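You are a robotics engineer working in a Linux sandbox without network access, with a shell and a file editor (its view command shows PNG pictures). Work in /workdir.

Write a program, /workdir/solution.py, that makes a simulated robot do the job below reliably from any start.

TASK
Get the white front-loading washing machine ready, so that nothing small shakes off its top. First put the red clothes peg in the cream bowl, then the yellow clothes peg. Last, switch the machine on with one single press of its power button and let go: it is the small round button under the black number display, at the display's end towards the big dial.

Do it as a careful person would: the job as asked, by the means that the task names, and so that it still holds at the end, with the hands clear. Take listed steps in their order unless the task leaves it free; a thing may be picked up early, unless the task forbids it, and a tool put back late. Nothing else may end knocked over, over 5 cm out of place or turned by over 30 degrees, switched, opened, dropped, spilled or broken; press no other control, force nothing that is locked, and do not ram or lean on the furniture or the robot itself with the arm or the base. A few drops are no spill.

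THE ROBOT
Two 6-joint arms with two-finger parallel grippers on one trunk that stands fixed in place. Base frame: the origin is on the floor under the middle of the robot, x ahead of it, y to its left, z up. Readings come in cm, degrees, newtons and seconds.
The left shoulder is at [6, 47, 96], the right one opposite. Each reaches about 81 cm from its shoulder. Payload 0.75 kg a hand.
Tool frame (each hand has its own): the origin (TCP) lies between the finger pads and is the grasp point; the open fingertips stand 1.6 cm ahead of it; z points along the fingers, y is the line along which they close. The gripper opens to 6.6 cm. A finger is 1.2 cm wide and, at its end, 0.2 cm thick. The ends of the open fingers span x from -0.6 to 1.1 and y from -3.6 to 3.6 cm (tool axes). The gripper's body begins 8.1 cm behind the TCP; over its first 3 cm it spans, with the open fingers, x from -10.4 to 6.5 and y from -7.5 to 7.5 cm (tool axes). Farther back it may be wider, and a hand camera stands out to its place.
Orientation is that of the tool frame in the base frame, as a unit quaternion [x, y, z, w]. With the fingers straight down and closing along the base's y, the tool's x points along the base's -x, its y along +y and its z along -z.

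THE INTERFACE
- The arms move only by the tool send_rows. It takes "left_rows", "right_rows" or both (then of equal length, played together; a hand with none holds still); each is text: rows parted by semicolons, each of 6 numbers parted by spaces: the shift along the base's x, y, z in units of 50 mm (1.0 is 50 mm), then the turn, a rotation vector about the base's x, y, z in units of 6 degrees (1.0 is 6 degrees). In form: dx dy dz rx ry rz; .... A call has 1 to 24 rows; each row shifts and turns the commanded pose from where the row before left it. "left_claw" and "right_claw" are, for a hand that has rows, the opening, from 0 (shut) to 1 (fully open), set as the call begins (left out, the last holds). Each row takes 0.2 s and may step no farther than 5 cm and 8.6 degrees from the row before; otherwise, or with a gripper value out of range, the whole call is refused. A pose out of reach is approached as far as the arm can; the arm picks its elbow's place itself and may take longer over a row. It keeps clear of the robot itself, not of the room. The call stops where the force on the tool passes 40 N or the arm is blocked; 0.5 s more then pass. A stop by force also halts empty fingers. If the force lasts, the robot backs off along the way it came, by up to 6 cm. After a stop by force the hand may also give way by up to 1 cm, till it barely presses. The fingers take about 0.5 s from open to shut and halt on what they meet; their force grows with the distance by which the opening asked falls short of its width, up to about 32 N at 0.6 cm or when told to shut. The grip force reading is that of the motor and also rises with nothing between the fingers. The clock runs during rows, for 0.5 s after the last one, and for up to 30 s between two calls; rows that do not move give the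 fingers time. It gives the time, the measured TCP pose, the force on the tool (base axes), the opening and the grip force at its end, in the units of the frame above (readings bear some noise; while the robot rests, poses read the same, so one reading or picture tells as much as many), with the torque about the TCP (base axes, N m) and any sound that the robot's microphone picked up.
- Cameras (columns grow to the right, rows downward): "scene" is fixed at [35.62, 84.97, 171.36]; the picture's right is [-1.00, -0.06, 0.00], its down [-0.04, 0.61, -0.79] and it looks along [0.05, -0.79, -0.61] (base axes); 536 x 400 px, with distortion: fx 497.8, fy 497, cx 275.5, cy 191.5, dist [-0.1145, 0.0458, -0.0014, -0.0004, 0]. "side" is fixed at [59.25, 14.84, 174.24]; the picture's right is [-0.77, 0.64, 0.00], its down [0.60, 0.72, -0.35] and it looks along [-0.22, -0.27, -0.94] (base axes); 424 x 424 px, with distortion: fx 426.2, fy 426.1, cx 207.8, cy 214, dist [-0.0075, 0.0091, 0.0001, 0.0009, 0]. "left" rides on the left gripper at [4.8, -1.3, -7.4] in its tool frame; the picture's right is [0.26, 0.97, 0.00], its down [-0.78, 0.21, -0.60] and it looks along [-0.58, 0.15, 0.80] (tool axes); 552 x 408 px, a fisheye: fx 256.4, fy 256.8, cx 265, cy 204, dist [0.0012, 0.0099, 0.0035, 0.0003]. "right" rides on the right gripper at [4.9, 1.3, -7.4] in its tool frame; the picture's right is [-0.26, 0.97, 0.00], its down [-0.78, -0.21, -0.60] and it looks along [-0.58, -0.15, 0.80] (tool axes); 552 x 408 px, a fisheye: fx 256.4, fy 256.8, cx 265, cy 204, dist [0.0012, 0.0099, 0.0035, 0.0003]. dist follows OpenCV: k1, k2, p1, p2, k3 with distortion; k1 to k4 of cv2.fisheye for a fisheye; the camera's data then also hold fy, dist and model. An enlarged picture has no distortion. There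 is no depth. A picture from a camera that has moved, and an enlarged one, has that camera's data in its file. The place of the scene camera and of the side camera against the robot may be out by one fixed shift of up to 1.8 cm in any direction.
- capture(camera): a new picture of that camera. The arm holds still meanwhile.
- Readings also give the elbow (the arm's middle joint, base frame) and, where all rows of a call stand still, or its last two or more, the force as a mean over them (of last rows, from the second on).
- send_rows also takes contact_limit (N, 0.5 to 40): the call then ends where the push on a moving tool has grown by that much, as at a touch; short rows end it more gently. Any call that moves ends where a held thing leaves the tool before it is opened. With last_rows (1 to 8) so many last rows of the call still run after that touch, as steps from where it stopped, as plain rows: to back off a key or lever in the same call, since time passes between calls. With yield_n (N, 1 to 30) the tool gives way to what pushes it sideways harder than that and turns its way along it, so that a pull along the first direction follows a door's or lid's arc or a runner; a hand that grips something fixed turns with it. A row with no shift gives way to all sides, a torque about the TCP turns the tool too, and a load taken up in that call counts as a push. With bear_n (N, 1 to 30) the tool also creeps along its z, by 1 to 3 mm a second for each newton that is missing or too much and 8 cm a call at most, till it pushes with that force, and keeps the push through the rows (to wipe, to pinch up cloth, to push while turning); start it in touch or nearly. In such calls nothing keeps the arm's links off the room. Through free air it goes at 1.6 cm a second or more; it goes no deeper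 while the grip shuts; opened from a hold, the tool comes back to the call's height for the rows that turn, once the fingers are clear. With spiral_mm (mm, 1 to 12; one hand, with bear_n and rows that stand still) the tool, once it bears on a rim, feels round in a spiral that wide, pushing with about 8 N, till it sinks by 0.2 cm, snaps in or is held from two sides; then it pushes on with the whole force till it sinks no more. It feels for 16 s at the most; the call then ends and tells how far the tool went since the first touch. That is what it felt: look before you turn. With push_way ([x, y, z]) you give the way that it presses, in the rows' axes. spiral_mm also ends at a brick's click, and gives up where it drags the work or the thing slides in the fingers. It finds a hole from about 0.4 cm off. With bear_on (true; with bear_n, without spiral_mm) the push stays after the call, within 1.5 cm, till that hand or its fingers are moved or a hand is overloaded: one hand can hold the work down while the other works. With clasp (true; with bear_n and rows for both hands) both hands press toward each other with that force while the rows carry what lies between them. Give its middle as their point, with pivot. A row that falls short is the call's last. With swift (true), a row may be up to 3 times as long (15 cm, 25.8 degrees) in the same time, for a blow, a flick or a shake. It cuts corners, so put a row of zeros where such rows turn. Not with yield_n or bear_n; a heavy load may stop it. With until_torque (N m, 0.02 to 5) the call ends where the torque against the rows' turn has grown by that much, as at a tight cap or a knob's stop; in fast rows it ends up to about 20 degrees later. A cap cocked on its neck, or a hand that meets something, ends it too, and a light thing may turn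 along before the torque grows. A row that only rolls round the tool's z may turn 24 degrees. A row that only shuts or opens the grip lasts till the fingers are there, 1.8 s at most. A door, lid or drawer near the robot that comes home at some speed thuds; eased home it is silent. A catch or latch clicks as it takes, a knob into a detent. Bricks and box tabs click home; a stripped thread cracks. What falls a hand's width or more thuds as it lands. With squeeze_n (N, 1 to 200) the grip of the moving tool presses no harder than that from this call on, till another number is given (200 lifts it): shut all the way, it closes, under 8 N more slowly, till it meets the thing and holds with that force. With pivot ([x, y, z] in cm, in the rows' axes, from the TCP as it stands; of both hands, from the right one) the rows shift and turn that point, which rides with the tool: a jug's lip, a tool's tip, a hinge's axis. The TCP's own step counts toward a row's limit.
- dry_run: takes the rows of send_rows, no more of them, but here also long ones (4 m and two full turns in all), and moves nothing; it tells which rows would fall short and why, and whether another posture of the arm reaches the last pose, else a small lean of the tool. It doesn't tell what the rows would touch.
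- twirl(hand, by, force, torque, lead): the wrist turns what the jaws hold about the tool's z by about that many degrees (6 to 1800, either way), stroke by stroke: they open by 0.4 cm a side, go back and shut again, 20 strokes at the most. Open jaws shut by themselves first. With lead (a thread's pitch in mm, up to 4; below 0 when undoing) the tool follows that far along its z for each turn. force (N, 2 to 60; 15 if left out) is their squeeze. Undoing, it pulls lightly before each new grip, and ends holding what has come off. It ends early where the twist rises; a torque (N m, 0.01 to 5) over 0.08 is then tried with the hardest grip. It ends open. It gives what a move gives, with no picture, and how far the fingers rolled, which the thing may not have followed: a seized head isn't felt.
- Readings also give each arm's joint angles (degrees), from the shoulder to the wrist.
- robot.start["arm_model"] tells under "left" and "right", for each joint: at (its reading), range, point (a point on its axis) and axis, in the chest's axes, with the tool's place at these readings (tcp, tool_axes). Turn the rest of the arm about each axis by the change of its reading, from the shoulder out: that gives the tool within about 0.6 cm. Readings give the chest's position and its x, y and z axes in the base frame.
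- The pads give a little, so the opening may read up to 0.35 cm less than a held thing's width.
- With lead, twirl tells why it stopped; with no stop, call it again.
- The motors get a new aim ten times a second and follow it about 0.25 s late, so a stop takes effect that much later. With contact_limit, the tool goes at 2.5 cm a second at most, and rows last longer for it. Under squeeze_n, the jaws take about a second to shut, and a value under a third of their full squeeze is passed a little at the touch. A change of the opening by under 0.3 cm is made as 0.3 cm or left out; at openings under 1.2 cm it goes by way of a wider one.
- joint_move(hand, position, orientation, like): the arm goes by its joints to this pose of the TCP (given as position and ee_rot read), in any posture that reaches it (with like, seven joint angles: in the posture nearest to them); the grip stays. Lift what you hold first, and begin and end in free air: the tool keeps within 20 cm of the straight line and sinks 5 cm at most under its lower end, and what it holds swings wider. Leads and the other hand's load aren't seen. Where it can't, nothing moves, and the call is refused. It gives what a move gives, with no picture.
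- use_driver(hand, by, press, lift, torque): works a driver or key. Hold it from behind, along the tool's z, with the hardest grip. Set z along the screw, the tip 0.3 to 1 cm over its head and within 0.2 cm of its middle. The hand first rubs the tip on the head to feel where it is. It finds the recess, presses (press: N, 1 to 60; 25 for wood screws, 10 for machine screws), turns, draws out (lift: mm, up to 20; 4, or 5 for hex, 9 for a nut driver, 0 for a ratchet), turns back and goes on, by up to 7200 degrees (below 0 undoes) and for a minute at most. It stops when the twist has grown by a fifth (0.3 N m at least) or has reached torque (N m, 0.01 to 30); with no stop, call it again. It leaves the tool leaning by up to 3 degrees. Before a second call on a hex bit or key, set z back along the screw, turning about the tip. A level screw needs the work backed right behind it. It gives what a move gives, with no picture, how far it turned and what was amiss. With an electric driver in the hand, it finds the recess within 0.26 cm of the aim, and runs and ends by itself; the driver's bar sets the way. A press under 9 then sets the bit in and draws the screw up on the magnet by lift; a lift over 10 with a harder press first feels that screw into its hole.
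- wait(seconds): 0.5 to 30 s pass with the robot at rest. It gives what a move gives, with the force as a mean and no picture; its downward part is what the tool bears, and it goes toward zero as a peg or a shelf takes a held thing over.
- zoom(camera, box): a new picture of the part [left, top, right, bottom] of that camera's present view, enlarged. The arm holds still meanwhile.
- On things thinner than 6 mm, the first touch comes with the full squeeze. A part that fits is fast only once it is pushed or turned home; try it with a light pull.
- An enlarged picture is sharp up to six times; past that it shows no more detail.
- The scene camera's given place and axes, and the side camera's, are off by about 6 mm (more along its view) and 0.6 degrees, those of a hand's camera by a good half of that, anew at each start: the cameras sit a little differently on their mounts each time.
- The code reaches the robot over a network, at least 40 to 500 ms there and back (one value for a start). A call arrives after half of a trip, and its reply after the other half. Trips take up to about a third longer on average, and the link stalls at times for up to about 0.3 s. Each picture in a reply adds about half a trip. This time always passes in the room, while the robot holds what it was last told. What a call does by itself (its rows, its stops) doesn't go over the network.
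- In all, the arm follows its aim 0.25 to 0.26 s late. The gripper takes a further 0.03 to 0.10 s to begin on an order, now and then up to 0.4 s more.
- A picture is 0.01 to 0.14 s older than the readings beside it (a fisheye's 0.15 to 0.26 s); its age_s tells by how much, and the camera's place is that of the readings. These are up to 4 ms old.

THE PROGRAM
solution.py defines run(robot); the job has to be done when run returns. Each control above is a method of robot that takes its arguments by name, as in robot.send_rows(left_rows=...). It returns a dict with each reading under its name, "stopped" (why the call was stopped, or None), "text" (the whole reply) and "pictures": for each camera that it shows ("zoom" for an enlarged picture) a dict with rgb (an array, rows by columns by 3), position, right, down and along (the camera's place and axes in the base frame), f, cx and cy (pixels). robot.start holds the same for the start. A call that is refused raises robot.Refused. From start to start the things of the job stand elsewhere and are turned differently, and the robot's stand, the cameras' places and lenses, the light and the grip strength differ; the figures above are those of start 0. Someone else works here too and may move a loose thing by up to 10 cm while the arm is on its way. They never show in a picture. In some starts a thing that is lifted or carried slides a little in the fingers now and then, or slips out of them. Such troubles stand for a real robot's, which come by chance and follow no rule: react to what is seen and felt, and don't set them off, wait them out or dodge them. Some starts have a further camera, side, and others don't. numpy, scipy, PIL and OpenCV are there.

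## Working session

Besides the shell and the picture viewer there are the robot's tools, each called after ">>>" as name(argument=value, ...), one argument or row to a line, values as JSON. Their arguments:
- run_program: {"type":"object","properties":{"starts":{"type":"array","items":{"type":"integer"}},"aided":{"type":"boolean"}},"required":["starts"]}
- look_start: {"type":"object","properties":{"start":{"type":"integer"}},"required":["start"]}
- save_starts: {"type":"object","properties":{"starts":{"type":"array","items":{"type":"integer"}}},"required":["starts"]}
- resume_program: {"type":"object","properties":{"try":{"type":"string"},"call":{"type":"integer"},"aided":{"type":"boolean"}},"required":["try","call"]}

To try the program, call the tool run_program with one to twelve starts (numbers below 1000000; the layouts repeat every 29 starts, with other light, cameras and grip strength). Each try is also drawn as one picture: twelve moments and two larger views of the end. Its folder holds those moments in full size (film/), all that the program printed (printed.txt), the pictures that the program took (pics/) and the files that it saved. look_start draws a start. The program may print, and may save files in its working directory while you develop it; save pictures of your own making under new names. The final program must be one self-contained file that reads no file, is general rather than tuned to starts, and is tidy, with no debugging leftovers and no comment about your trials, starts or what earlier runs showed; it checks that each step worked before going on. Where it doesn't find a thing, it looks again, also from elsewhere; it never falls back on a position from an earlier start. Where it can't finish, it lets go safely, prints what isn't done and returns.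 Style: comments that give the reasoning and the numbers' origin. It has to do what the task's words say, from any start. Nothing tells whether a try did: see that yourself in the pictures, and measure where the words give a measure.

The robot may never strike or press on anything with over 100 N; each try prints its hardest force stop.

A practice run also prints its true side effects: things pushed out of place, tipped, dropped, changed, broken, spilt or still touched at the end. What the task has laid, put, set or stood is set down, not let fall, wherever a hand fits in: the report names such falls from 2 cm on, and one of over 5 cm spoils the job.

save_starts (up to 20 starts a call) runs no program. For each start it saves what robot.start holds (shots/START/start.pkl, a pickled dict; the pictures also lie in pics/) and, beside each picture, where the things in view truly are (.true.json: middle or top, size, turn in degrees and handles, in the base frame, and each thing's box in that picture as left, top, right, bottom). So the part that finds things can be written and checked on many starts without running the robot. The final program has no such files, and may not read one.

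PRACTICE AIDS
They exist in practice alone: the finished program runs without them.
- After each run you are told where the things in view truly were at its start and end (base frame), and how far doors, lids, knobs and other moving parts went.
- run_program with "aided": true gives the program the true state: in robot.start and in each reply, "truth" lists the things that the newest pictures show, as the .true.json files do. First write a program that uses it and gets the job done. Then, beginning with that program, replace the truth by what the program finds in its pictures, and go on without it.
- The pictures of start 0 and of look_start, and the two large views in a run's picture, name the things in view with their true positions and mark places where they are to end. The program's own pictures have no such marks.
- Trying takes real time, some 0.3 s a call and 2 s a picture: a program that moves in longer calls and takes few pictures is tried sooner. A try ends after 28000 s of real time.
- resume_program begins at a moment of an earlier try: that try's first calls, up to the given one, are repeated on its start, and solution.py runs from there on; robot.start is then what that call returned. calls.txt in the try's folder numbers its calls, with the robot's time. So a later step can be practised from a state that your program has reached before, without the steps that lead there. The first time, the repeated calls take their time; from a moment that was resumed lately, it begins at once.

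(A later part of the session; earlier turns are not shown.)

```bash
cd /workdir/dev; cat src/40_sight* src/60_button* src/90_run*; cat harness.py
```

```text
# ---------------------------------------------------------------- finding things

def patches(view, mask, least_area):
    """The convex outlines, in pixels, of those patches of a mask that are seen whole."""
    hidden = cv2.erode(view.clear, np.ones((9, 9)), borderValue=0) == 0
    count, labels, stats, _ = cv2.connectedComponentsWithStats(mask.astype(np.uint8) & view.clear)
    cut = set(labels[hidden])
    for label in range(1, count):
        if stats[label, cv2.CC_STAT_AREA] >= least_area and label not in cut:
            yield cv2.convexHull(cv2.findNonZero((labels == label).astype(np.uint8)))[:, 0].astype(float)


def fit_shape(view, outline, corners, guess, eaten):
    """The pose near the guess in which a convex shape has this outline, and the misfit in cm.
    Outlines are compared by how far they reach in sixteen directions. The guess's height and
    uprightness count only a little, since the camera's own may be wrong. `eaten` is how
    many pixels blur and glare take off the outline."""
    rays = view.rays(outline)
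    frame = np.linalg.svd(rays, full_matrices=False)[2]  # line of sight, length, breadth
    frame *= np.sign(frame[0] @ rays[0])

    def flatten(vectors):
        local = vectors @ frame.T
        return local[:, 1:] / local[:, :1]

    def posed(change):
        return Pose(guess.position + change[:3], turn(change[3:]) @ guess.axes)

    def misfits(change):
        points = posed(change).place(corners) - view.camera.position
        beyond = (flatten(points) @ directions).max(axis=0) - reaches
        return np.r_[beyond * distance, change[2:5] * [0.04, 0.03, 0.03]]

    circle = level(np.arange(0, 360, 22.5))[:, :2]
    directions = unit(circle / (np.ptp(flatten(rays), axis=0) + 1e-6)).T
    reaches = (flatten(rays) @ directions).max(axis=0) + eaten / view.focal[0]
    distance = np.linalg.norm(guess.position - view.camera.position)
    fit = least_squares(misfits, np.zeros(6), method="lm", x_scale=[1, 1, 1, 8, 8, 8], ftol=1e-3)
    return posed(fit.x), np.sqrt(np.mean(fit.fun ** 2))


def long_way(points):
    """Heading of the direction in which points on a level spread most."""
    return heading_of(np.linalg.svd(points - points.mean(axis=0), full_matrices=False)[2][0])


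def colourfulness(view, colour):
    """For each pixel, how strongly it has the colour, whatever its brightness."""
    red, green, blue = np.moveaxis(cv2.GaussianBlur(view.rgb.astype(np.float32), (0, 0), 0.6), 2, 0)
    lead = {"red": red - np.maximum(green, blue) - np.maximum(green - blue, 0),
            "yellow": (np.minimum(red, green) - blue) * (green > 0.55 * red) * (red > 0.9 * green),
            "green": green - np.maximum(red, blue)}[colour]
    return lead / (np.maximum(np.maximum(red, green), blue) + 35)


def on_machine(points):
    """Whether points lie in the part of the room where the machine's top can be."""
    away = flat(points - SHOULDERS["right"])
    radius, azimuth = np.linalg.norm(away, axis=-1), np.degrees(np.arctan2(away[..., 1], away[..., 0]))
    return (radius > 25) & (radius < 92) & (azimuth > 0) & (azimuth < 65)


def shows_peg(view, strength, peg):
    """Whether a good part of a peg in this pose is in full colour. A peg's strength is 0.42 or
    more even in glare, that of the bowl under a warm lamp about 0.3."""
    pixels = view.project(peg.place(grid([3.2, 0.4, 0], 0.2)))
    return np.mean(view.sample(strength, pixels) > 0.35) > 0.3


def find_peg(view, colour):
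    """The pose of the peg of this colour, if it is seen whole on the machine's top.
    Lamps tint the cream bowl and glare bleaches the pegs, so several thresholds are tried
    and the patch that has a peg's shape best is taken."""
    strength, best, least = colourfulness(view, colour), None, 0.22
    for threshold in (0.25, 0.33, 0.41):
        mask = cv2.morphologyEx(np.uint8(strength > threshold), cv2.MORPH_CLOSE, np.ones((5, 5)))
        for outline in patches(view, mask, 40):
            points = view.on_level(outline, PEG_LEVEL)
            centre = (points.max(axis=0) + points.min(axis=0)) / 2
            if not (on_machine(centre) and 4.5 < pdist(points).max() < 14):
                continue
            for about, roll in product((0, 180), (0, 90)):  # one that has fallen may lie on its back
                guess = Pose(centre, turn([0, 0, long_way(points) + about]) @ turn([roll, 0, 0]))
                peg, misfit = fit_shape(view, outline, PEG, guess, eaten=1.5)
                misfit += 0.05 * bool(roll)
                if misfit < least and view.rays(outline)[:, 2].max() < -0.2 and shows_peg(view, strength, peg):
                    best, least = peg, misfit
    return best


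def bowl_scores(view, centres, width):
    """How well a bowl at each place explains the picture: 1 if all along its outline
    it is creamier (more green than blue) than what lies `width` cm outside."""
    circle = level(np.arange(0, 360, 10))
    body = np.vstack([radius * circle + height * UP for radius, height in BOWL_PROFILE])
    pixels = view.project(centres[:, None] + body)
    outward = unit(circle[:, :2] / np.ptp(pixels, axis=1, keepdims=True))
    farthest = np.argmax(pixels @ outward.transpose(0, 2, 1), axis=1)
    outline = np.take_along_axis(pixels, farthest[..., None], axis=1)
    widths = width * view.focal[0] / np.linalg.norm(centres - view.camera.position, axis=1)
    step = outward * np.clip(widths, 1.5, 25)[:, None, None]
    red, green, blue = np.moveaxis(view.rgb.astype(np.float32), 2, 0)
    cream = np.maximum(np.minimum(red, green) - blue, 0) / np.percentile(green, 90)
    cream = cv2.GaussianBlur(cream, (0, 0), np.clip(np.median(widths) / 3, 0.8, 4))
    gain = view.sample(cream, outline - step) - view.sample(cream, outline + step)
    return np.nansum(np.tanh(gain / 0.07), axis=1) / len(circle)


def find_bowl(view, near, span):
    """The middle of the bowl's foot within `span` of a place, and its score."""
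    centre = flat(near) + TOP * UP
    for span, step, width in ((span, 1.2, 1.0), (1.6, 0.4, 0.5), (0.45, 0.15, 0.25)):
        centres = centre + grid([span, span, 0], step)
        scores = bowl_scores(view, centres, width) * on_machine(centres)
        centre = centres[np.argmax(scores)]
    return centre, scores.max()


def find_carton(view):
    """Points of the top that the green powder carton stands on or hides, a centimetre apart."""
    mask = cv2.morphologyEx(np.uint8(colourfulness(view, "green") > 0.12) & view.clear,
                            cv2.MORPH_OPEN, np.ones((3, 3)))
    points = view.on_level(np.argwhere(mask)[:, ::-1], TOP)
    return np.unique(np.round(points[on_machine(points)]), axis=0)


def find_display(view):
    """The panel's frame, by the black display, or None."""
    grey = view.grey()
    surround = cv2.morphologyEx(grey, cv2.MORPH_CLOSE, np.ones((61, 61)))
    middle, best, least = DISPLAY.mean(axis=0), None, 0.13
    for outline in patches(view, (grey < 0.5 * surround) & (surround > 70), 400):
        points = view.on_level(outline, BUTTON_LEVEL + middle[2])
        centre = (points.max(axis=0) + points.min(axis=0)) / 2
        if not 8 < pdist(points).max() < 30 or np.linalg.norm(centre - view.camera.position) > 60:
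            continue
        sight = heading_of(centre - view.camera.position)
        axes = turn([0, 0, sight + wrap(long_way(points) + 90 - sight, 180)])
        panel, misfit = fit_shape(view, outline, DISPLAY, Pose(centre - axes @ middle, axes), eaten=0.7)
        if misfit < least and abs(panel.position[2] - BUTTON_LEVEL) < 5:
            best, least = panel, misfit
    return best


# ---------------------------------------------------------------- the power button

PRESSER = np.array([-0.1, 0.0, 1.6])  # the corner of the shut fingertips that leads
# Looks at the machine's front from over the gap between it and the robot's stand.
PANEL_SEARCH = [Pose(np.array(place, float), tool_axes(heading, tilt)) for place, heading, tilt in (
    ((24, 13, 101), -40, 44), ((27, 10, 98), -50, 38), ((22, 5, 100), -30, 48), ((30, 18, 100), -55, 48))]


def facing(panel, place, veer=17, tilt=42):
    """The pose that has the presser at a place of the panel's frame. The fingers' rail runs
    along the panel, and the tilt keeps the camera off the door and the forearm off the stand."""
    inward = panel.axes[:, 0]
    fingers = tool_axes(heading_of(inward) + veer, tilt)[:, 2]
    across = unit(np.cross(inward, fingers))
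    axes = np.column_stack([np.cross(across, fingers), across, fingers])
    return tip_at(panel.place(np.array(place, float)), axes, PRESSER)


def sight_panel(arm):
    """Look, calibrate on the display, and tell the panel's frame, or None."""
    view = arm.look()
    panel = find_display(view)
    if panel is None:
        return None
    arm.note_sighting("display", view, panel.place(DISPLAY), DISPLAY + BUTTON_LEVEL * UP)
    arm.calibrate(view)
    panel = find_display(view) or panel
    return Pose(panel.position, turn([0, 0, heading_of(panel.axes[:, 1]) - 90]))


def find_panel(arm):
    """Find the display, and come nearer by looks that have to bear the find out."""
    for pose in PANEL_SEARCH:
        arm.move(pose, gap=FULL_GAP)
        panel, confirmed = sight_panel(arm), 0
        if panel is None:
            continue
        for look in (((-12, -3, 20), -8, 38), ((-8, 4, 15), 10, 45), ((-4, -2, 12), 17, 42)):
            arm.move(facing(panel, *look))
            again = sight_panel(arm)
            confirmed += again is not None
            panel = again or panel
        if confirmed >= 2:
            return panel
    raise Trouble("the machine's display was not found")


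def press(arm, panel):
    """Aim by the display's near end, then push in small steps until the button clicks."""
    inward = panel.axes[:, 0]
    arm.approach(facing(panel, (-2.4, 0, -0.2)), 3 * inward, 0.3)
    close = arm.zoom(arm.look(), panel.place(np.array([0, -1, 2.0])), 6)
    shift = align_dark(close, sides_of(panel.place(DISPLAY[[0, 1, 2, 3, 0]]), 30))
    panel = panel.shifted(shift)
    arm.set_gap(0, squeeze_n=10)
    # The fingertips are flat and slant, so their leading corner goes a little under the middle.
    arm.approach(facing(panel, (-1.8, 0, -0.2)), 3 * inward)
    lost = 0  # the soft arm pushes with about 35 N for each cm that it falls short
    while not arm.clicks and lost < 0.6 and panel.local(arm.pose.place(PRESSER))[0] < 0.8:
        lost = max(0, lost + 0.18 - arm.advance(0.2 * inward) @ inward)
    print("   pressed", arm.clicks, round(lost, 2), panel.local(arm.pose.place(PRESSER)))  #DBG


def shows_digits(arm, panel):
    """Whether the yellow digits in the middle of the display are lit."""
    middle = panel.place(DISPLAY.mean(axis=0) + grid([0, 3.0, 1.0], 0.1))
    for place in ((-6, -2, 15), (-9, -6, 18)):
        arm.move(facing(panel, place), gap=FULL_GAP)
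        view = arm.zoom(arm.look(), middle.mean(axis=0), 9)
        share = np.mean(view.sample(colourfulness(view, "yellow"), view.project(middle)) > 0.35)
        print("lit", round(share, 2))  #DBG
        if share > 0.06:  # lit digits cover about a third
            return True
    return False


def switch_on(arm):
    """Press until there has been one click, and never again: a second would switch it off."""
    for _ in range(3):
        panel = find_panel(arm)
        try:
            press(arm, panel)
        except Trouble as trouble:
            print(f"The press ended early, since {trouble}.")
        arm.move(facing(panel, (-4.5, 0, 0)), step=1.5)
        lit = shows_digits(arm, panel)
        arm.move(PANEL_SEARCH[0])
        if lit:
            return
        if arm.clicks:
            raise Trouble("the power button clicked, but the display stays dark")
    raise Trouble("the power button did not click")


# ---------------------------------------------------------------- the job

def persist(step, tries):
    """Run a step, which is told the number of the attempt, until it ends without trouble."""
    for attempt in range(tries):
        try:
            return step(attempt)
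        except Trouble as trouble:
            if attempt == tries - 1:
                raise
            print(f"Trying again, since {trouble}.")


def make_ready(left, right):
    """Take the left arm out of the way, and the right one to the open side of the cupboard."""
    left.move(Pose(np.array([28.0, 30.0, 106.0]), tool_axes(-40, 20)))
    azimuth = azimuth_of(right.pose.position)
    if azimuth < 25:  # only when folded in this far does the arm swing past the cupboard's corner
        right.move(around_right(35, azimuth, 96, 45), around_right(35, 45, 96, 45))


def withdraw(top, attempt):
    """Lay down what the right hand still holds, slide the bowl back, and leave the machine."""
    arm = top.arm
    if len(arm.held) and arm.gap > EMPTY_GAP:
        if attempt < 2:
            lay_down(top)
        else:  # no spot could be got at, so straight down
            with suppress(Trouble):
                arm.move(arm.pose.shifted((TOP + 0.3 - arm.lowest(arm.pose)) * UP), step=1.0)
            let_go(arm)
    if abs(top.drawn) > 2:
        draw_bowl(top, -top.drawn)
    top.travel(around_right(36, 25, 97, 40), FULL_GAP)


def clear_top(top):
    """Put the pegs into the bowl, and withdraw however that went."""
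    persist(lambda _: top.survey(), 2)
    try:
        for colour in COLOURS:
            persist(lambda attempt: put_away(top, colour, attempt), 8)
            top.in_bowl.append(colour)
    finally:
        try:
            persist(lambda attempt: withdraw(top, attempt), 3)
        except Trouble as trouble:
            print(f"The right arm has not finished withdrawing, since {trouble}.")


def run(robot):
    left, right = Arm(robot, "left"), Arm(robot, "right")
    top = Worktop(right)
    try:
        make_ready(left, right)
        clear_top(top)
        switch_on(left)
        print("Both pegs are in the bowl, and the machine is on.")
    except (Trouble, robot.Refused) as trouble:
        not_done = [f"the {colour} peg is not in the bowl" for colour in COLOURS if colour not in top.in_bowl]
        print(f"Stopped, since {trouble}. Not done: {'; '.join(not_done + ['the machine is not on'])}.")

# ---- development harness (not part of the final program)
import pickle as _pk, traceback as _tb
LOG=[];MOVES=[]
class _Spy:
    def __init__(s,r): s._r=r; s.start=r.start; s.Refused=r.Refused; s.truth=r.start.get('truth'); s.n=0
    def __getattr__(s,name):
        f=getattr(s._r,name)
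        def g(**k):
            s.n+=1
            r=f(**k)
            if r.get('truth'): s.truth=r['truth']
            if name=='send_rows':
                t=r['text'];MOVES.append(dict(n=s.n,k=k,**{x:r[x] for x in r if x.startswith(('left_','right_','stopped','time','heard'))}))
                if r['stopped'] or any(w in t.lower() for w in('sound','click','thud','heard','short')): print('  CALL',s.n,str(r['stopped'])[:70],r.get('heard'))
            return r
        return g
_view0=Arm._view
def _view1(self,picture):
    v=_view0(self,picture)
    pic=dict(picture); pic['rgb']=cv2.imencode('.png',picture['rgb'])[1]
    LOG.append(dict(side=self.side,pic=pic,reading=tuple(self.reading),gap=self.gap,offsets=self.offsets.copy(),mount=self.mount,truth=self.robot.truth,n=self.robot.n,time=self.reply['time']))
    return v
Arm._view=_view1
_run0=run
def run(robot):
    np.set_printoptions(precision=2,suppress=True,linewidth=200)
    spy=_Spy(robot)
    try: _run0(spy)
    except Exception: print(_tb.format_exc())
    _pk.dump(LOG,open('views.pkl','wb'))
    _pk.dump(MOVES,open('moves.pkl','wb'))
    print('calls',spy.n,'views',len(LOG))
```

```bash
cd /workdir/dev; sed -n 1,300p src/50_pegs*
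```

```text
# ---------------------------------------------------------------- the machine's top

def around_right(radius, azimuth, height, tilt, veer=0):
    """A pose by its distance and azimuth from the right shoulder."""
    place = flat(SHOULDERS["right"]) + radius * level(azimuth) + height * UP
    return Pose(place, tool_axes(azimuth + veer, tilt))


def azimuth_of(place):
    return heading_of(place - SHOULDERS["right"])


# Looks over the top, from postures unlike enough to tell the joints' offsets apart. They are
# high enough for a hand that is 3 cm off, and higher still only beside the cupboard.
SURVEY = [around_right(38, 45, 106, 15), around_right(44, 48, 101, 40, -35),
          around_right(45, 38, 103, 47, 0), around_right(44, 27, 99, 35, 25),
          around_right(47, 22, 99, 50, -5)]
FURTHER_SURVEY = [around_right(52, 28, 98, 25, -20), around_right(52, 42, 99, 35, 15),
                  around_right(60, 42, 100, 45, 0), around_right(60, 20, 99, 45, 0),
                  around_right(34, 36, 98, 20, -15)]


class Worktop:
    """What the right arm knows of the things on the machine, and how it gets about among them."""

    def __init__(self, arm):
        self.arm = arm
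        self.bowl, self.in_bowl = None, []
        self.drawn = 0  # how far the hand has drawn the bowl to the right
        self.pegs = {}  # colour to pose, of those that are known to lie on the top
        self.moves = dict.fromkeys(COLOURS, 0)  # sightings are compared only between a peg's moves
        self.views, self.carton = [], None
        self.spots = []  # where pegs were taken: places that are surely on the machine
        self.barred = []  # the hand's axes of grasps that the arm could not get to
        self.laid = set()  # the pegs that were laid down to be taken in a better way
        self.taken_with = None  # the hand's axes at the last grasp
        self.grip = None  # the fingers' gap with the held peg where the arm takes it to be

    def forget(self, colour):
        self.pegs.pop(colour, None)
        self.moves[colour] += 1

    def observe(self, colours=COLOURS):
        """Look, calibrate on the pegs, and bring the places up to date. Tells which were seen."""
        arm, view, seen = self.arm, self.arm.look(), {}
        for colour in colours:
            peg = None if colour in self.in_bowl else find_peg(view, colour)
            if peg is None or self.bowl is not None and apart(peg.position, self.bowl) < BOWL_PROFILE[0, 0]:
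                continue
            close = arm.zoom(view, peg.position, 6.0)  # blur shortens a peg in the plain picture
            peg = find_peg(close, colour)
            if peg is not None:
                ends = close.project(peg.place(PEG_ENDS))
                middle = close.on_level(ends, PEG_LEVEL).mean(axis=0)
                if self.bowl is not None and colour in self.pegs and apart(middle, self.pegs[colour].position) > 3:
                    self.forget(colour)
                arm.note_sighting((colour, self.moves[colour]), close, peg.place(PEG_ENDS),
                                  PEG_ENDS + PEG_LEVEL * UP)
                seen[colour] = close, ends
        self.views = self.views[-7:] + [view]
        arm.calibrate(*self.views, *(close for close, _ in seen.values()))
        for colour, (close, ends) in seen.items():
            mouth, tail = close.on_level(ends, PEG_LEVEL)
            self.pegs[colour] = Pose((mouth + tail) / 2, turn([0, 0, heading_of(mouth - tail)]))
        carton = np.vstack([find_carton(view) for view in self.views])
        self.carton = cKDTree(carton[:, :2]) if len(carton) else None
        if self.bowl is not None:
            self.follow_bowl(view)
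        return seen

    def shows_in_place(self, colour):
        """Whether the last view has the peg's colour at its known place, though it may be partly hidden."""
        view = self.views[-1]
        return shows_peg(view, colourfulness(view, colour), self.pegs[colour])

    def follow_bowl(self, view):
        """Tells whether this view shows that someone has moved the bowl, and notes where to.
        A far find is left aside: it is out of the hand's way, and its distance is unsure."""
        bowl, score = find_bowl(view, self.bowl, 11)
        moved = (score > 0.4 and apart(bowl, view.camera.position) < 28
                 and find_bowl(view, self.bowl, 1.2)[1] < 0.6 * score)
        if moved: print("   follow", (bowl - self.bowl)[:2], round(score, 2), round(find_bowl(view, self.bowl, 1.2)[1], 2))  #DBG
        if moved:
            self.bowl = bowl
        return moved

    def check_bowl(self):
        """A last look before the hand goes down to the bowl."""
        if self.follow_bowl(self.arm.look()):
            raise Trouble("the bowl has been moved")

    def guess_bowl(self, views):
        """The bowl's rough place, from whichever picture shows it best, the scene camera's too."""
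        scene = View(self.arm.robot.capture(camera="scene")["pictures"]["scene"])
        middle = around_right(68, 30, TOP, 0).position
        self.bowl = max((find_bowl(view, middle, 28) for view in [scene, *views]), key=lambda find: find[1])[0]

    def survey(self):
        for pose in SURVEY:
            (self.arm.move if self.bowl is None else self.travel)(pose, gap=FULL_GAP)
            self.observe()
        self.guess_bowl(self.views)
        self.sight_bowl()

    def search(self, colour):
        """Look from place after place until the peg is found."""
        for pose in SURVEY[::-1] + FURTHER_SURVEY:
            with suppress(Trouble):  # a place that the hand can't get to is left out
                self.travel(pose, FULL_GAP)
            if colour in self.observe():
                return
        raise Trouble(f"the {colour} peg was not found")

    def before_bowl(self, distance, height=4.5):
        """A pose that looks into the bowl, with the fingertips and their load so high over its rim.
        It veers where that keeps the arm off the cupboard or the carton."""
        poses = []
        for veer in (0, -15, 15, -30, 30, -45):
            heading = azimuth_of(self.bowl) + veer
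            pose = tip_at(self.bowl - distance * level(heading), tool_axes(heading, 42))
            poses.append(self.arm.within_reach(self.over_rim(pose, height)))
        return max(poses, key=lambda pose: min(self.room_aloft(pose, FULL_GAP), 0.5))

    def over_rim(self, pose, height):
        return pose.shifted((RIM_LEVEL + height - self.arm.lowest(pose)) * UP)

    def above(self, pose):
        """Where the hand stops before it goes down to this pose. The arm is no more stretched there."""
        return self.arm.within_reach(self.over_rim(pose, 2.5), max(self.arm.stretch(pose), EASY_REACH))

    def sight_bowl(self):
        """Measure the bowl from just in front of it, and go after it if it is elsewhere."""
        gap = None if len(self.arm.held) else FULL_GAP
        for azimuth in (22, 34, 18, 42, 28):
            self.travel(self.before_bowl(6), gap)
            bowl, score = find_bowl(self.arm.look(), self.bowl, 13)
            shift = apart(bowl, self.bowl)
            if score < 0.4 or shift > 2.5: print("bowl", self.bowl[:2], bowl[:2], round(score, 2))  #DBG
            # A held peg hides much of the outline, so less will do right where the bowl was.
            if score < (0.15 if shift < 1.5 else 0.35):
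                with suppress(Trouble):  # step back, but keep a held peg over the machine
                    self.travel(self.over_rim(around_right(52, azimuth, TOP, 40), 5), gap)
                self.guess_bowl([self.arm.look()])
                continue
            self.bowl = bowl
            if shift < 3:
                return
        raise Trouble("the bowl was not found")

    def shows_in_bowl(self, colour):
        """Look into the bowl for a patch of the colour that stands out from the bowl's own."""
        floor = grid([5, 5, 0], 0.2)
        floor = floor[np.linalg.norm(floor, axis=1) < 5] + 1.2 * UP
        for look in ((3.5, 4.5), (6, 8)):  # from the second, the near wall hides none of the floor
            with suppress(Trouble):
                self.travel(self.before_bowl(*look), FULL_GAP)
            view = self.arm.look()
            if self.follow_bowl(view):
                self.sight_bowl()
                view = self.arm.look()
            strength = view.sample(colourfulness(view, colour), view.project(self.bowl + floor))
            strength = strength[np.isfinite(strength)]
            area = 0.2 ** 2 * np.sum(strength > max(np.median(strength) + 0.14, 0.3)) if len(strength) else 0
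            print("in", colour[0], round(area, 1), np.percentile(strength, [50, 85, 97]) if colour == "yellow" else "")  #DBG
            if area > 2:  # a peg shows about 8 square cm
                return True
        return False

    def carton_room(self, points):
        """How near the points come to the carton, whose place is known to about 1.2 cm."""
        low = points[points[:, 2] < TOP + CARTON_HEIGHT + 2, :2]
        return np.inf if self.carton is None else self.carton.query(low)[0].min(initial=np.inf) - 1.2

    def room_on_top(self, points, but):
        """How near the points come to the carton, the pegs (but one) or the bowl's outside,
        which overhangs its foot."""
        heights = points[:, 2] - TOP
        wall = np.interp(heights, BOWL_PROFILE[:, 1], BOWL_PROFILE[:, 0])
        aside = np.linalg.norm(flat(points - self.bowl), axis=1) - wall
        rooms = [np.maximum(aside, heights - BOWL_HEIGHT).min(), self.carton_room(points)]
        return min(rooms + [(np.abs(peg.local(points)) - PEG.max(axis=0)).max(axis=1).min()
                            for colour, peg in self.pegs.items() if colour != but])

    def depth_in_bowl(self, points):
        """How far the points can sink into the bowl and stay 0.3 to 0.4 cm clear of it,
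        and of a peg that lies in it."""
        radius = np.linalg.norm(flat(points - self.bowl), axis=-1)
        floor = np.maximum(np.interp(radius + 0.4, *BOWL_INSIDE.T), BOWL_INSIDE[0, 1] + len(self.in_bowl))
        return np.min(points[..., 2] - TOP - floor * (radius < BOWL_RADIUS + 0.4), axis=-1) - 0.3

    def cupboard_room(self, pose):
        """By how much the hand, the forearm (3.5 cm in radius) and the upper arm pass the cupboard.
        The upper arm is an L of 30 and 6 cm, whose short leg is 4.5 cm in radius."""
        def distance(points):
            before = CUPBOARD_ASIDE - (points - arm.shoulder) @ level(CUPBOARD_HEADING - 90)
            return np.hypot(np.maximum(before, 0), np.maximum(CUPBOARD_LEVEL - points[:, 2], 0)).min()

        arm = self.arm
        elbow = arm.elbow(pose)
        across = unit(np.cross(UP, elbow - arm.shoulder))
        corner = arm.shoulder + 30 / UPPER_ARM * turn(-11.3 * across) @ (elbow - arm.shoulder)
        return min(distance(pose.place(HAND_BODY)), distance(np.linspace(elbow, arm.wrist(pose), 16)) - 3.5,
                   distance(np.linspace(corner, elbow, 4)) - 4.5)

    def room_aloft(self, pose, gap):
        """The room that a travelling hand has beyond its margins. It stays higher than the
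        bowl's rim everywhere, since someone may have put the bowl anywhere."""
        points = self.arm.outline(pose, gap)
        return min(points[:, 2].min() - RIM_LEVEL - 0.8, self.carton_room(points) - 0.6,
                   self.cupboard_room(pose) - 2.0)

    def ways_to(self, pose):
        """The stops of ways to the pose, the plainest first."""
        arm = self.arm
        ends = [arm.true_pose(arm.command), pose]
        yield [pose]
        for back, lift in product((0, 8, 16), (0, 2, 4, 6, -2)):  # rise, draw back, go across and down
            height = max(end.position[2] for end in ends) + lift
            over = [end.shifted((height - end.position[2]) * UP - back * level(azimuth_of(end.position)))
                    for end in ends]
            yield [arm.within_reach(stop, max(EASY_REACH, arm.stretch(end)))
                   for stop, end in zip(over, ends)] + [pose]
        for share, out in product((0.5, 0.25, 0.75), (5, 10)):  # bow outwards, which keeps the elbow low
            between = arm.path(*ends, [share])[0]
            yield [arm.within_reach(between.shifted(out * level(azimuth_of(between.position)))), pose]
        for azimuth in (30, 36, 42):  # swing out from under the cupboard, and change posture there
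            yield [arm.swung(end, max(azimuth - azimuth_of(end.position), 0) * UP) for end in ends] + [pose]

    def free_way(self, pose, gap):
        """The stops of the plainest free way to the pose."""
        arm = self.arm
        gap = max(gap or 0, arm.gap)
        enough, tried = min(self.room_aloft(arm.pose, gap) - 0.3, 0), []
        for stops in self.ways_to(pose):
            room = min(self.room_aloft(step, gap) for step in arm.course(stops))
            if room >= enough:
                return stops
            tried.append((room, stops))
        room, stops = max(tried, key=lambda way: way[0])
        if room < enough - 0.7:  # where no way is roomy, one that uses up part of the margins will do
            raise Trouble("there is no free way for the right hand")
        return stops

    def travel(self, pose, gap=None):
        """Go to the pose by a free way. Where the arm is so stretched that friction alone
        can stop it, it sets out again twice."""
        for tries_left in (2, 1, 0):
            try:
                self.arm.rise_to(RIM_LEVEL + 2)
                return self.arm.move(*self.free_way(pose, gap), gap=gap)
            except Trouble:
                if not tries_left or self.arm.stretch(self.arm.reading) < EASY_REACH - 1:
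                    raise


# ---------------------------------------------------------------- the pegs

LOW_HOVER, HIGH_HOVER = 4.0, 8.5
RELEASE_GAP = 2.2  # lets the peg's tail through
MOST_FALL = 3.7  # of a peg into the bowl: foreseen to within 1 cm, and 5 cm would spoil the job


class Grasp(NamedTuple):
    """A way to take a peg, apart from where that lies."""
    along: float  # from the peg's middle towards its mouth
    twist: float  # the hand's heading less the peg's
    tilt: float
    lean: float
    gap: float
    way_out: np.ndarray  # the hand's shift for each cm of height; it comes in the same way

    def pose(self, peg):
        """With the fingertips on the top."""
        axes = tool_axes(heading_of(peg.axes[:, 0]) + self.twist, self.tilt, self.lean)
        pose = tip_at(peg.position + self.along * peg.axes[:, 0], axes, PINCH)
        return pose.shifted((TOP - pose.place(lowest_tip(axes, self.gap))[2]) * UP)

    def hover(self, peg, height):
        """Above the peg's middle, and so far back that it is in the picture, clear of the fingers."""
        pose = self._replace(along=0).pose(peg)
        back = 0.75 * flat(pose.axes[:, 2]) / pose.axes[2, 2]
        return pose.shifted(height * (UP + back) + LOW_HOVER * flat(self.way_out))


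def lowest_tip(axes, gap):
    corners = np.array([(x, side * gap / 2, TIP[2]) for x in (-0.1, 0.89) for side in (-1, 1)])
    return corners[np.argmin(corners @ axes[2])]


def ends_of(corners):
    """The middles of a peg's mouth and tail."""
    return corners.reshape(2, 4, 3).mean(axis=1)


def peg_in_hand(pose, grasp, peg):
    """The peg's corners in the tool frame. The shut fingers have turned it square to them."""
    way = unit(np.cross(pose.axes[:, 1], UP))
    way *= np.sign(way @ peg.axes[:, 0])
    height = pose.place(lowest_tip(pose.axes, grasp.gap))[2] + 0.5
    middle = flat(pose.place(PINCH)) - grasp.along * way + height * UP
```

```bash
cd /workdir/dev; sed -n 301,600p src/50_pegs*
```

```text
    return pose.local(Pose(middle, turn([0, 0, heading_of(way)])).place(PEG))


class Releases:
    """The poses in reach that have the fingers as deep in the bowl as they go. The farther the
    bowl, the more the hand has to tilt, and the sooner the fingers' undersides near the rim."""

    def __init__(self, top):
        self.top, arm, found = top, top.arm, []
        for tilt, veer, beyond in product(range(20, 67, 2), (0, -20, 20), np.arange(-4, 3.3, 0.4)):
            heading = azimuth_of(top.bowl) + veer
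            pose = tip_at(top.bowl + beyond * level(heading) + 10 * UP, tool_axes(heading, tilt))
            points = pose.place(hand_points(RELEASE_GAP))
            pose = pose.shifted(-top.depth_in_bowl(points) * UP)
            if (arm.stretch(pose) < FULL_REACH and top.carton_room(points) > 0.5
                    and top.cupboard_room(top.above(pose)) > 1.5):
                found.append((*pose, 0.01 * abs(veer) + 0.2 * max(arm.stretch(pose) - EASY_REACH, 0)))
        if not found:
            raise Trouble("the bowl is out of reach")
        self.positions, self.axes, self.dislikes = map(np.array, zip(*found))

    def best(self, held):
        """The pose that has a held peg lowest and well inside, and how far its middle then falls."""
        points = self.positions[:, None] + held @ self.axes.transpose(0, 2, 1)
        lifts = np.maximum(-self.top.depth_in_bowl(points), 0)
        falls = points[..., 2].mean(axis=1) + lifts - (PEG_LEVEL + BOWL_INSIDE[0, 1])
        widest = np.linalg.norm(flat(points - self.top.bowl), axis=-1).max(axis=1)
        best = np.argmin(falls + self.dislikes + 0.15 * widest + 3 * np.maximum(widest - 6.2, 0))
        return Pose(self.positions[best] + lifts[best] * UP, self.axes[best]), falls[best]


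def grasp_options(top, colour):
    """Grasps with what speaks against each, the plainest first. Best is square across the
    spring, since squeezing the tail opens the peg. But for a far bowl, a peg taken by its end
    with the hand upright hangs lower when the hand tilts. A far peg that lies crosswise
    has to be taken askew: the fingers straighten it as they shut, but slip off if near an end."""
    peg, releases, options = top.pegs[colour], Releases(top), []
    # From under the bowl's overhang, the way out slants away from the bowl.
    slant = np.clip((11 - apart(peg.position, top.bowl)) / 5, 0, 0.7)
    way_out = UP + slant * unit(flat(peg.position - top.bowl))
    for (along, dislike), about, tilt in product(
            ((0.5, 0), (1.5, 4), (2.4, 10), (-1.0, 40), (-2.4, 80)), (0, 180), range(0, 51, 5)):
        square = Grasp(along, about, tilt, 0, 3.8, way_out)
        fall = releases.best(peg_in_hand(square.pose(peg), square, peg))[1]
        if colour not in top.laid:  # a grasp that is much worse is mended by a second one
            fall = min(fall, MOST_FALL + 0.4)
        dislike += 0.15 * abs(tilt - 30) + 14 * max(fall - 1.4, 0) + 25 * max(fall - 3.2, 0)
        for skew, lean, tight in product(range(-50, 51, 5), (0, -6, 6, -12, 12), (0, 0.8)):
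            veer = wrap(heading_of(peg.axes[:, 0]) + about + skew - azimuth_of(peg.position))
            if abs(veer) < 100 and abs(along) + 0.05 * abs(skew) < 3.05:
                grasp = Grasp(along, about + skew, tilt, lean, 3.8 + 0.03 * abs(skew) - tight, way_out)
                options.append((dislike + abs(skew) + 2.5 * abs(lean) + 10 * tight + 0.1 * abs(veer), grasp))
    return sorted(options, key=lambda option: option[0])


def choose_grasp(top, colour):
    """The best grasp that is in reach and has room, or None."""
    arm, peg = top.arm, top.pegs[colour]
    best, least = None, np.inf
    for cost, grasp in grasp_options(top, colour):
        if cost >= least:
            break
        pose = grasp.pose(peg)
        stretch = arm.stretch(pose.shifted(LOW_HOVER * grasp.way_out))
        cost += 8 * max(stretch - EASY_REACH, 0)
        cost += 30 * sum(np.linalg.norm(turn_between(axes, pose.axes)) < 25 for axes in top.barred)
        if cost >= least or stretch > FULL_REACH + 0.3 or pose.place(HAND_BODY)[:, 2].min() < TOP + 0.8:
            continue
        high, low = arm.within_reach(grasp.hover(peg, HIGH_HOVER)), grasp.hover(peg, LOW_HOVER)
        stages = [pose.shifted(height * grasp.way_out) for height in (0, 2, LOW_HOVER)] + [low]
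        room = min(top.room_on_top(np.vstack([arm.outline(stage, grasp.gap) for stage in stages]), colour),
                   top.room_on_top(arm.outline(high, FULL_GAP), colour) - 0.3)
        cost += 60 * max(0.9 - room, 0)
        if cost < least and room > 0.1 and top.cupboard_room(high) > 1.5:
            best, least = grasp, cost
    return best


def draw_bowl(top, distance):
    """Pinch the right side of the rim, and slide the bowl so far to the right."""
    arm, heading = top.arm, azimuth_of(top.bowl)
    right = level(heading - 90)
    # 1.5 cm under the rim, the wall is 6.65 cm from the middle and leans out by 15 degrees.
    wall = top.bowl + 6.65 * right + level(heading) + (BOWL_HEIGHT - 1.5) * UP
    poses = [tip_at(wall, tool_axes(heading, tilt, 15)) for tilt in range(30, 56, 5)]
    pose = min(poses, key=lambda pose: max(arm.stretch(pose), EASY_REACH - 0.5))
    if arm.stretch(pose) > FULL_REACH:
        raise Trouble("the bowl's rim is out of reach")
    top.travel(top.above(pose), 3.2)
    top.check_bowl()
    arm.approach(pose, -3 * UP, 0.5)
    arm.set_gap(0, squeeze_n=8)
    print("   rim", arm.gap, distance)  #DBG
    start = arm.pose.position
    try:
        if arm.gap < 0.2:  # half of the wall's thickness
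            raise Trouble("the fingers missed the bowl's rim")
        for _ in range(2):  # friction leaves the first go a centimetre short
            arm.advance((distance - (arm.pose.position - start) @ right) * right)
    finally:
        drawn = (arm.pose.position - start) @ right
        top.bowl, top.drawn = top.bowl + drawn * right, top.drawn + drawn
        arm.set_gap(3.2, squeeze_n=200)
    top.sight_bowl()


def make_room(top, colour):
    """A far peg right behind the bowl can't be taken. So slide the bowl aside, where that helps,
    to the right, since the carton and the machine's front edge are on the left.
    Tells the grasp that there then is."""
    for distance in (6, 9, 12) if top.drawn < 3 else ():
        trial = copy(top)
        trial.bowl = top.bowl + distance * level(azimuth_of(top.bowl) - 90)
        clear = all(apart(peg.position, trial.bowl) > BOWL_RADIUS + 3.6 for peg in top.pegs.values())
        if clear and choose_grasp(trial, colour):
            draw_bowl(top, distance)
            if grasp := choose_grasp(top, colour):
                return grasp
            break
    raise Trouble(f"the {colour} peg can't be reached")


def hover_over(top, colour):
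    """Come down over the peg by looks, so that it is followed if someone moves it."""
    arm, close = top.arm, False
    for _ in range(7):
        expected = top.pegs[colour]
        if not close:
            grasp = choose_grasp(top, colour) or make_room(top, colour)
            bowl = top.bowl
            print("grasp", colour[0], expected.position[:2].round(1), round(heading_of(expected.axes[:, 0])), np.r_[grasp[:5]].round(1).tolist(), round(np.linalg.norm(grasp.way_out[:2]), 1))  #DBG
            high = arm.within_reach(grasp.hover(expected, HIGH_HOVER))
            try:
                top.travel(high, FULL_GAP)
            except Trouble:
                top.barred.append(high.axes)
                raise
        else:
            arm.approach(grasp.hover(expected, LOW_HOVER), -3 * UP, 0.6, grasp.gap)
        if colour not in top.observe([colour]) and not top.shows_in_place(colour):
            raise Trouble(f"the {colour} peg is no longer where it was")
        peg = top.pegs[colour]
        turned = wrap(heading_of(peg.axes[:, 0]) - heading_of(expected.axes[:, 0]))
        still = apart(peg.position, expected.position) < 1.2 and abs(turned) < 10 and top.bowl is bowl
        if close and still:
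            return grasp
        close = still
    raise Trouble(f"the {colour} peg does not stay in place")


def feel_for_top(arm, tip, way_out):
    """Go down in steps, which in free air are followed to within 0.05 cm, until they fall short.
    Tells whether they did."""
    lost = 0
    while arm.pose.place(tip)[2] > TOP - 1.0:
        lost = max(0, lost + 0.25 + arm.advance(-0.3 * way_out)[2])
        if lost > 0.22:
            arm.advance(lost * UP)
            return True
    return False


def take(top, colour):
    arm = top.arm
    grasp = hover_over(top, colour)
    peg = top.pegs[colour]
    pose = grasp.pose(peg)
    tip = lowest_tip(pose.axes, grasp.gap)
    top.forget(colour)
    try:
        arm.approach(pose.shifted(1.3 * grasp.way_out), -3 * grasp.way_out, 0.2)
        touched = feel_for_top(arm, tip, grasp.way_out)
        arm.set_gap(0)
        print("   shut", arm.gap, touched, arm.pose.place(tip) - pose.place(tip))  #DBG
        if not 0.65 < arm.gap < 2.1:  # a sound grasp near the mouth reads 0.8
            arm.set_gap(grasp.gap)
            raise Trouble(f"the fingers got no good hold of the {colour} peg")
        if touched:
            arm.note_touch(tip)
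        arm.held, top.grip = peg_in_hand(arm.pose, grasp, peg), arm.gap
        arm.calibrate()
        top.spots.append(peg.position)
        top.taken_with = arm.pose.axes
    finally:
        arm.advance(3 * grasp.way_out)
    check_hold(top, colour)


def check_hold(top, colour):
    """The peg is a wedge, so the fingers' gap tells how far it has slid along itself.
    Allows for that, and tells whether it has. The gap reads to 0.05 cm."""
    arm = top.arm
    if arm.gap < EMPTY_GAP:
        arm.held = NOTHING
        raise Trouble(f"the {colour} peg slipped out")
    if abs(arm.gap - top.grip) < 0.1:
        return False
    mouth, tail = ends_of(arm.held)
    print("   slid", top.grip, arm.gap)  #DBG
    arm.held, top.grip = arm.held + (arm.gap - top.grip) / PEG_TAPER * unit(mouth - tail), arm.gap
    return True


def lay_down(top):
    """Lay the held peg on a near, free spot, with its mouth pointing outwards as far as may be.
    There it can be taken by that end with the hand upright. Tells its pose."""
    arm, options = top.arm, []
    mouth, tail = ends_of(arm.held)
    for spot, angle in product(top.spots, range(0, 360, 10)):
        pose = tip_at(spot, turn([0, 0, angle]) @ top.taken_with, (mouth + tail) / 2)
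        heading, azimuth = heading_of(pose.axes @ (mouth - tail)), azimuth_of(spot)
        if (abs(wrap(hand_heading(pose) - azimuth)) < 100 and arm.stretch(pose) < FULL_REACH
                and top.room_on_top(arm.outline(pose, RELEASE_GAP), None) > 0.3
                and top.room_aloft(top.above(pose), RELEASE_GAP) > 0):
            cost = apart(spot, arm.shoulder) + 0.1 * abs(wrap(heading - azimuth))
            options.append((cost, pose, Pose(spot, turn([0, 0, heading]))))
    for _, pose, peg in sorted(options, key=lambda option: option[0]):
        with suppress(Trouble):
            top.travel(top.above(pose))
            break
    else:
        raise Trouble("there is no room to lay the peg down")
    top.check_bowl()
    arm.approach(pose.shifted(1.3 * UP), -3 * UP, 0.5)
    feel_for_top(arm, arm.held[np.argmin(arm.held @ pose.axes[2])], UP)
    let_go(arm)
    print("laid", peg.position[:2], round(heading_of(peg.axes[:, 0])))  #DBG
    return peg


def let_go(arm):
    arm.set_gap(RELEASE_GAP)
    arm.held = NOTHING


def set_in_bowl(top, colour):
    arm = top.arm
    pose = Releases(top).best(arm.held)[0]
    print("release", round(pose.place(arm.held)[:, 2].mean() - TOP, 1), "tilt", round(np.degrees(np.arccos(-pose.axes[2, 2]))), round(arm.stretch(pose), 1))  #DBG
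    top.travel(top.above(pose))
    top.check_bowl()
    if check_hold(top, colour):
        raise Trouble(f"the {colour} peg has slid in the fingers")
    # This run-up goes round the shoulder, and so does not stretch the arm further.
    span = arm.wrist(pose) - arm.shoulder
    down = unit(np.cross(np.cross(UP, span), span))
    arm.approach(pose.shifted(-2 * down), 3 * down, 0.4)
    arm.advance(((pose.position - arm.pose.position) @ down) * down)
    if np.linalg.norm(arm.pose.place(TIP) - pose.place(TIP)) > 0.7: print("   at", arm.pose.place(TIP) - pose.place(TIP))  #DBG
    let_go(arm)


def bring(top, colour):
    """Get the peg into the fingers and before the bowl. Tells how far it would fall into that."""
    if not len(top.arm.held):
        if colour not in top.pegs:
            top.search(colour)
        take(top, colour)
    top.sight_bowl()
    check_hold(top, colour)
    return Releases(top).best(top.arm.held)[1]


def put_away(top, colour, attempt):
    """Get the peg into the bowl. Later attempts begin by finding out where it has got to."""
    arm = top.arm
    if attempt:
        top.forget(colour)
        if arm.gap < EMPTY_GAP:
            arm.held = NOTHING
        if not len(arm.held) and top.shows_in_bowl(colour):
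            return
    if bring(top, colour) > MOST_FALL and attempt < 4:
        top.pegs[colour] = lay_down(top)
        top.laid.add(colour)
        bring(top, colour)
    set_in_bowl(top, colour)
    if not top.shows_in_bowl(colour):
        raise Trouble(f"the {colour} peg does not show in the bowl")
```

```bash
cd /workdir/dev; cat ed.py; cat /tmp/d3.py; cat kin3.py; cat kin.py | head -120; ls /workdir; ls /workdir/runs 2>/dev/null | tail -15; cat mj.py
```

```text
def sub(p,a,b):
    p='/workdir/dev/src/'+p;s=open(p).read();assert s.count(a)==1,(p,a,s.count(a));open(p,'w').write(s.replace(a,b))
def between(p,a,b,new):
    p='/workdir/dev/src/'+p;s=open(p).read();i=s.index(a);j=s.index(b,i) if b else len(s);open(p,'w').write(s[:i]+new+s[j:])
import sys;sys.path.insert(0,'/workdir/dev')
from kin3 import *
import re
for s in range(29):
    ok,o,f_=play(s,np.zeros(3));print(ok,re.sub(r' \[ ?[-\d.]+ +[-\d.]+ ?\]','',o).replace('grasp ','').replace('.0,',',').replace('release','rel').replace(' 0.0 |',' |').replace('[0.0, 0.0] ',''))
"""rehearsal of the real put_away with sight stubbed out; bowl moved at random"""
from kin import *
import builtins
OUT=[]
S.print=lambda *a:OUT.append(' '.join(map(str,a)))
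def setup(a,t):
    truth=dict(t.pegs);t.views=[None]
    t.sight_bowl=lambda:t.travel(t.before_bowl(6),None if len(a.held) else 6.6)
    t.check_bowl=lambda:None
    def observe(cs=None):return {c:1 for c in cs}
    t.observe=observe
    def inb(c):t.travel(t.before_bowl(3.5),6.6);return any(o.startswith('release') for o in OUT[t.mark:])
    t.shows_in_bowl=inb
    def search(c):raise S.Trouble('search')
    t.search=search
    a.approach=lambda pose,run,within=0,gap=None:a.move(pose.shifted(-run),pose,gap=gap)
    a.calibrate=lambda *x:None
    sg=a.set_gap
    def set_gap(g,**k):a.gap=g or 1.0
    a.set_gap=set_gap
S.feel_for_top=lambda arm,tip,way:(arm.advance((85-arm.pose.place(tip)[2])*way),False)[1]
def play(s,d):
    a,t=make(s);t.bowl=t.bowl+d;setup(a,t);OUT.clear();ok=True;R=S.apart(t.bowl,a.shoulder)
    try:
        t.sight_bowl()
        for c in list(t.pegs):t.mark=len(OUT);S.put_away(t,c,0);t.in_bowl.append(c)
        S.withdraw(t,0)
    except S.Trouble as e:
        import traceback;ok=False;OUT.append('!! '+str(e)[:25]+' @'+'/'.join(f.name for f in traceback.extract_tb(e.__traceback__)[2:-1]))
    rel=[float(o.split()[1]) for o in OUT if o.startswith('release')]
    txt=' | '.join(o.strip() for o in OUT if not o.strip().startswith(('shut','at')))
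    return ok and max(rel)<5.5,f'{s} {d[:2].round(1).tolist()} R{R:.0f} {txt}',('laid' in txt,'rim' in txt)
if __name__=='__main__':
  rng=np.random.default_rng(int(sys.argv[1]));n=bad=0;cnt=np.zeros(2)
  while n<int(sys.argv[2]):
    s=int(rng.integers(29));a,t=make(s);bt=layout(s)[3]
    if bt is None or len(t.pegs)<2:continue
    d=rng.uniform(5,10)*S.level(rng.uniform(0,360));p=t.bowl+d;u,v=(p-bt)@lib.U,(p-bt)@lib.V
    if not(5<u<51 and -10<v<41) or S.apart(p,a.shoulder)>81:continue
    if min(np.linalg.norm((q.place(S.grid([3.6,0,0],.4))-p)[:,:2],axis=1).min() for q in t.pegs.values())<6:continue
    if t.carton is not None and t.carton.query(p[:2])[0]<7.3:continue
    n+=1;ok,o,f=play(s,d);cnt+=f
    if not ok:bad+=1;print(o)
  print(bad,'of',n,'laid/drawn',cnt)
"""kinematic rehearsal of the planning on the true layouts (no pictures)"""
from dv import *
import lib,sys,time
from layouts import layout
from scipy.spatial import cKDTree,ConvexHull,Delaunay
class KArm(S.Arm):
    def __init__(s):
        s.side='right';s.shoulder=S.SHOULDERS['right'];s.offsets=np.zeros(6);s.held=S.NOTHING;s.gap=6.6;s.reading=s.command=S.SURVEY[-1];s.rows=0;s.touches=[];s.sightings=[];s.maxs=0
    def _send(s,poses,gap=None,**o):
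        if gap is not None:s.gap=gap
        for p in poses:
            assert np.linalg.norm(p.position-s.command.position)<5 and np.linalg.norm(S.turn_between(s.command.axes,p.axes))<8.6
            r=p.shifted(-(s.sag(p) if p.position[2]>s.command.position[2] else .3)*S.UP) if np.any(p.position!=s.command.position) else s.reading
            s.command=p;s.reading=r;s.rows+=1;s.maxs=max(s.maxs,s.stretch(p))
        return True
def carton(c):
    C=np.array([c+u*lib.U+v*lib.V+z*lib.Z for u in(-3,3) for v in(-8.5,8.5) for z in(0,8)]);out=[]
    G=np.stack(np.meshgrid(np.arange(20,110),np.arange(-50,50),[85]),-1).reshape(-1,3);G=G[S.on_machine(G)]
    for p in S.SURVEY:
        e=p.place(np.array([4.9,1.3,-7.4]));Q=e+(C-e)*((85-e[2])/(C[:,2]-e[2]))[:,None]
        out.append(G[Delaunay(Q[:,:2]).find_simplex(G[:,:2])>=0])
    return np.unique(np.vstack(out),axis=0)
def make(s):
    B,P,box,bt=layout(s);Q=[]
    for p,d in P:
        if all(np.linalg.norm(p-q[0])>3 for q in Q):Q.append((p,d))
    Q.sort(key=lambda q:np.linalg.norm(q[0]-S.SHOULDERS['right']))
    names=['red','yellow'] if len(Q)==2 else ['red' if np.linalg.norm(Q[0][0]-S.SHOULDERS['right'])<59 else 'yellow']
    bt=np.array([39.2,-1,76]) if bt is None else bt
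    c=np.array(box['centre'])*[1,1,0]+[0,0,85] if box else bt*[1,1,0]+[0,0,85]+5*lib.U+31*lib.V
    a=KArm();t=S.Worktop(a);t.bowl=B;t.pegs={n:S.Pose(p,S.turn([0,0,S.heading_of(d)])) for n,(p,d) in zip(names,Q)}
    K=carton(c);t.carton=cKDTree(K[:,:2]) if len(K) else None
    return a,t

def rehearse(a,t):
    o=f'R{np.linalg.norm((t.bowl-a.shoulder)[:2]):.0f}';t0=time.time();ok=True
    for c in list(t.pegs):
        try:
            st='bowl';t.travel(t.before_bowl(6),6.6)
            peg=t.pegs[c];o+=f' | {c[0]} d{S.apart(peg.position,t.bowl):.0f} R{S.apart(peg.position,a.shoulder):.0f}'
            st='grasp';g=S.choose_grasp(t,c);p=g.pose(peg);o+=f' a{g.along} sk{S.wrap(g.twist,180):.0f} t{g.tilt} l{g.lean} g{g.gap:.1f}'
            st='hover';t.travel(a.within_reach(g.hover(peg,S.HIGH_HOVER)),6.6);a.move(p);a.gap=1.0
            a.held=S.peg_in_hand(p,g,peg);del t.pegs[c]
            a.advance(3*g.way_out);st='bowl2';t.travel(t.before_bowl(6))
            st='rel';r,fall=S.Releases(t).best(a.held);m=r.place(a.held.mean(0))-t.bowl;o+=f' s{a.stretch(p):.1f} F{fall:.1f} r{np.hypot(*m[:2]):.1f} s{a.stretch(r):.1f} t{np.degrees(np.arccos(-r.axes[2,2])):.0f}'
            st='above';ab=a.within_reach(t.over_rim(r,2.5),max(a.stretch(r),S.EASY_REACH));t.travel(ab);a.move(r);a.held=S.NOTHING;a.gap=2.4;t.in_bowl.append(c)
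            st='check';t.travel(t.before_bowl(3.5),6.6);st="check2";t.travel(t.before_bowl(6,8),6.6)
        except S.Trouble as e:o+=f' !!{st}: {e}';a.held=S.NOTHING;a.move(S.SURVEY[-1]);ok=False
    try:t.travel(S.around_right(36,25,97,40),6.6)
    except S.Trouble:o+=' !!withdraw';ok=False
    return ok,o+f' ({time.time()-t0:.1f}s)'
if __name__=='__main__':
  for s in range(29):print(s,rehearse(*make(s))[1])
dev
pics
runs
shots
solution.py
start0
summ.py
024_start23
024_start3
025_start10
025_start17
025_start20
025_start3
026_start19
026_start20
026_start21
026_start4
027_start1
027_start13
027_start15
027_start22
027_start7
from dv import *
import sys
from scipy.spatial.transform import Rotation as R
run,lo,hi=sys.argv[1],int(sys.argv[2]),int(sys.argv[3]);a=arm('right',None)
for m in pickle.load(open(f'/workdir/runs/{run}/moves.pkl','rb')):
    k=m['k'].get('right_rows')
    if k and lo<=m['n']<=hi:
        rows=np.array([r.split() for r in k.split(';')],float);A=R.from_quat(m['right_ee_rot']).as_matrix();p=np.array(m['right_position']);P=S.Pose(p,A)
        print(m['n'],len(rows),'d',(rows[:,:3].sum(0)*5).round(1),'t',(rows[:,3:].sum(0)*6).round(),'at',p.round(1),'veer %.0f tilt %.0f'%(S.wrap(S.hand_heading(P)-S.azimuth_of(p)),np.degrees(np.arccos(-A[2,2]))),'elbow',m['right_elbow'],'model',a.elbow(P).round(1),np.round(m['right_joint angles']),'STOP' if m['stopped'] else '')
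```

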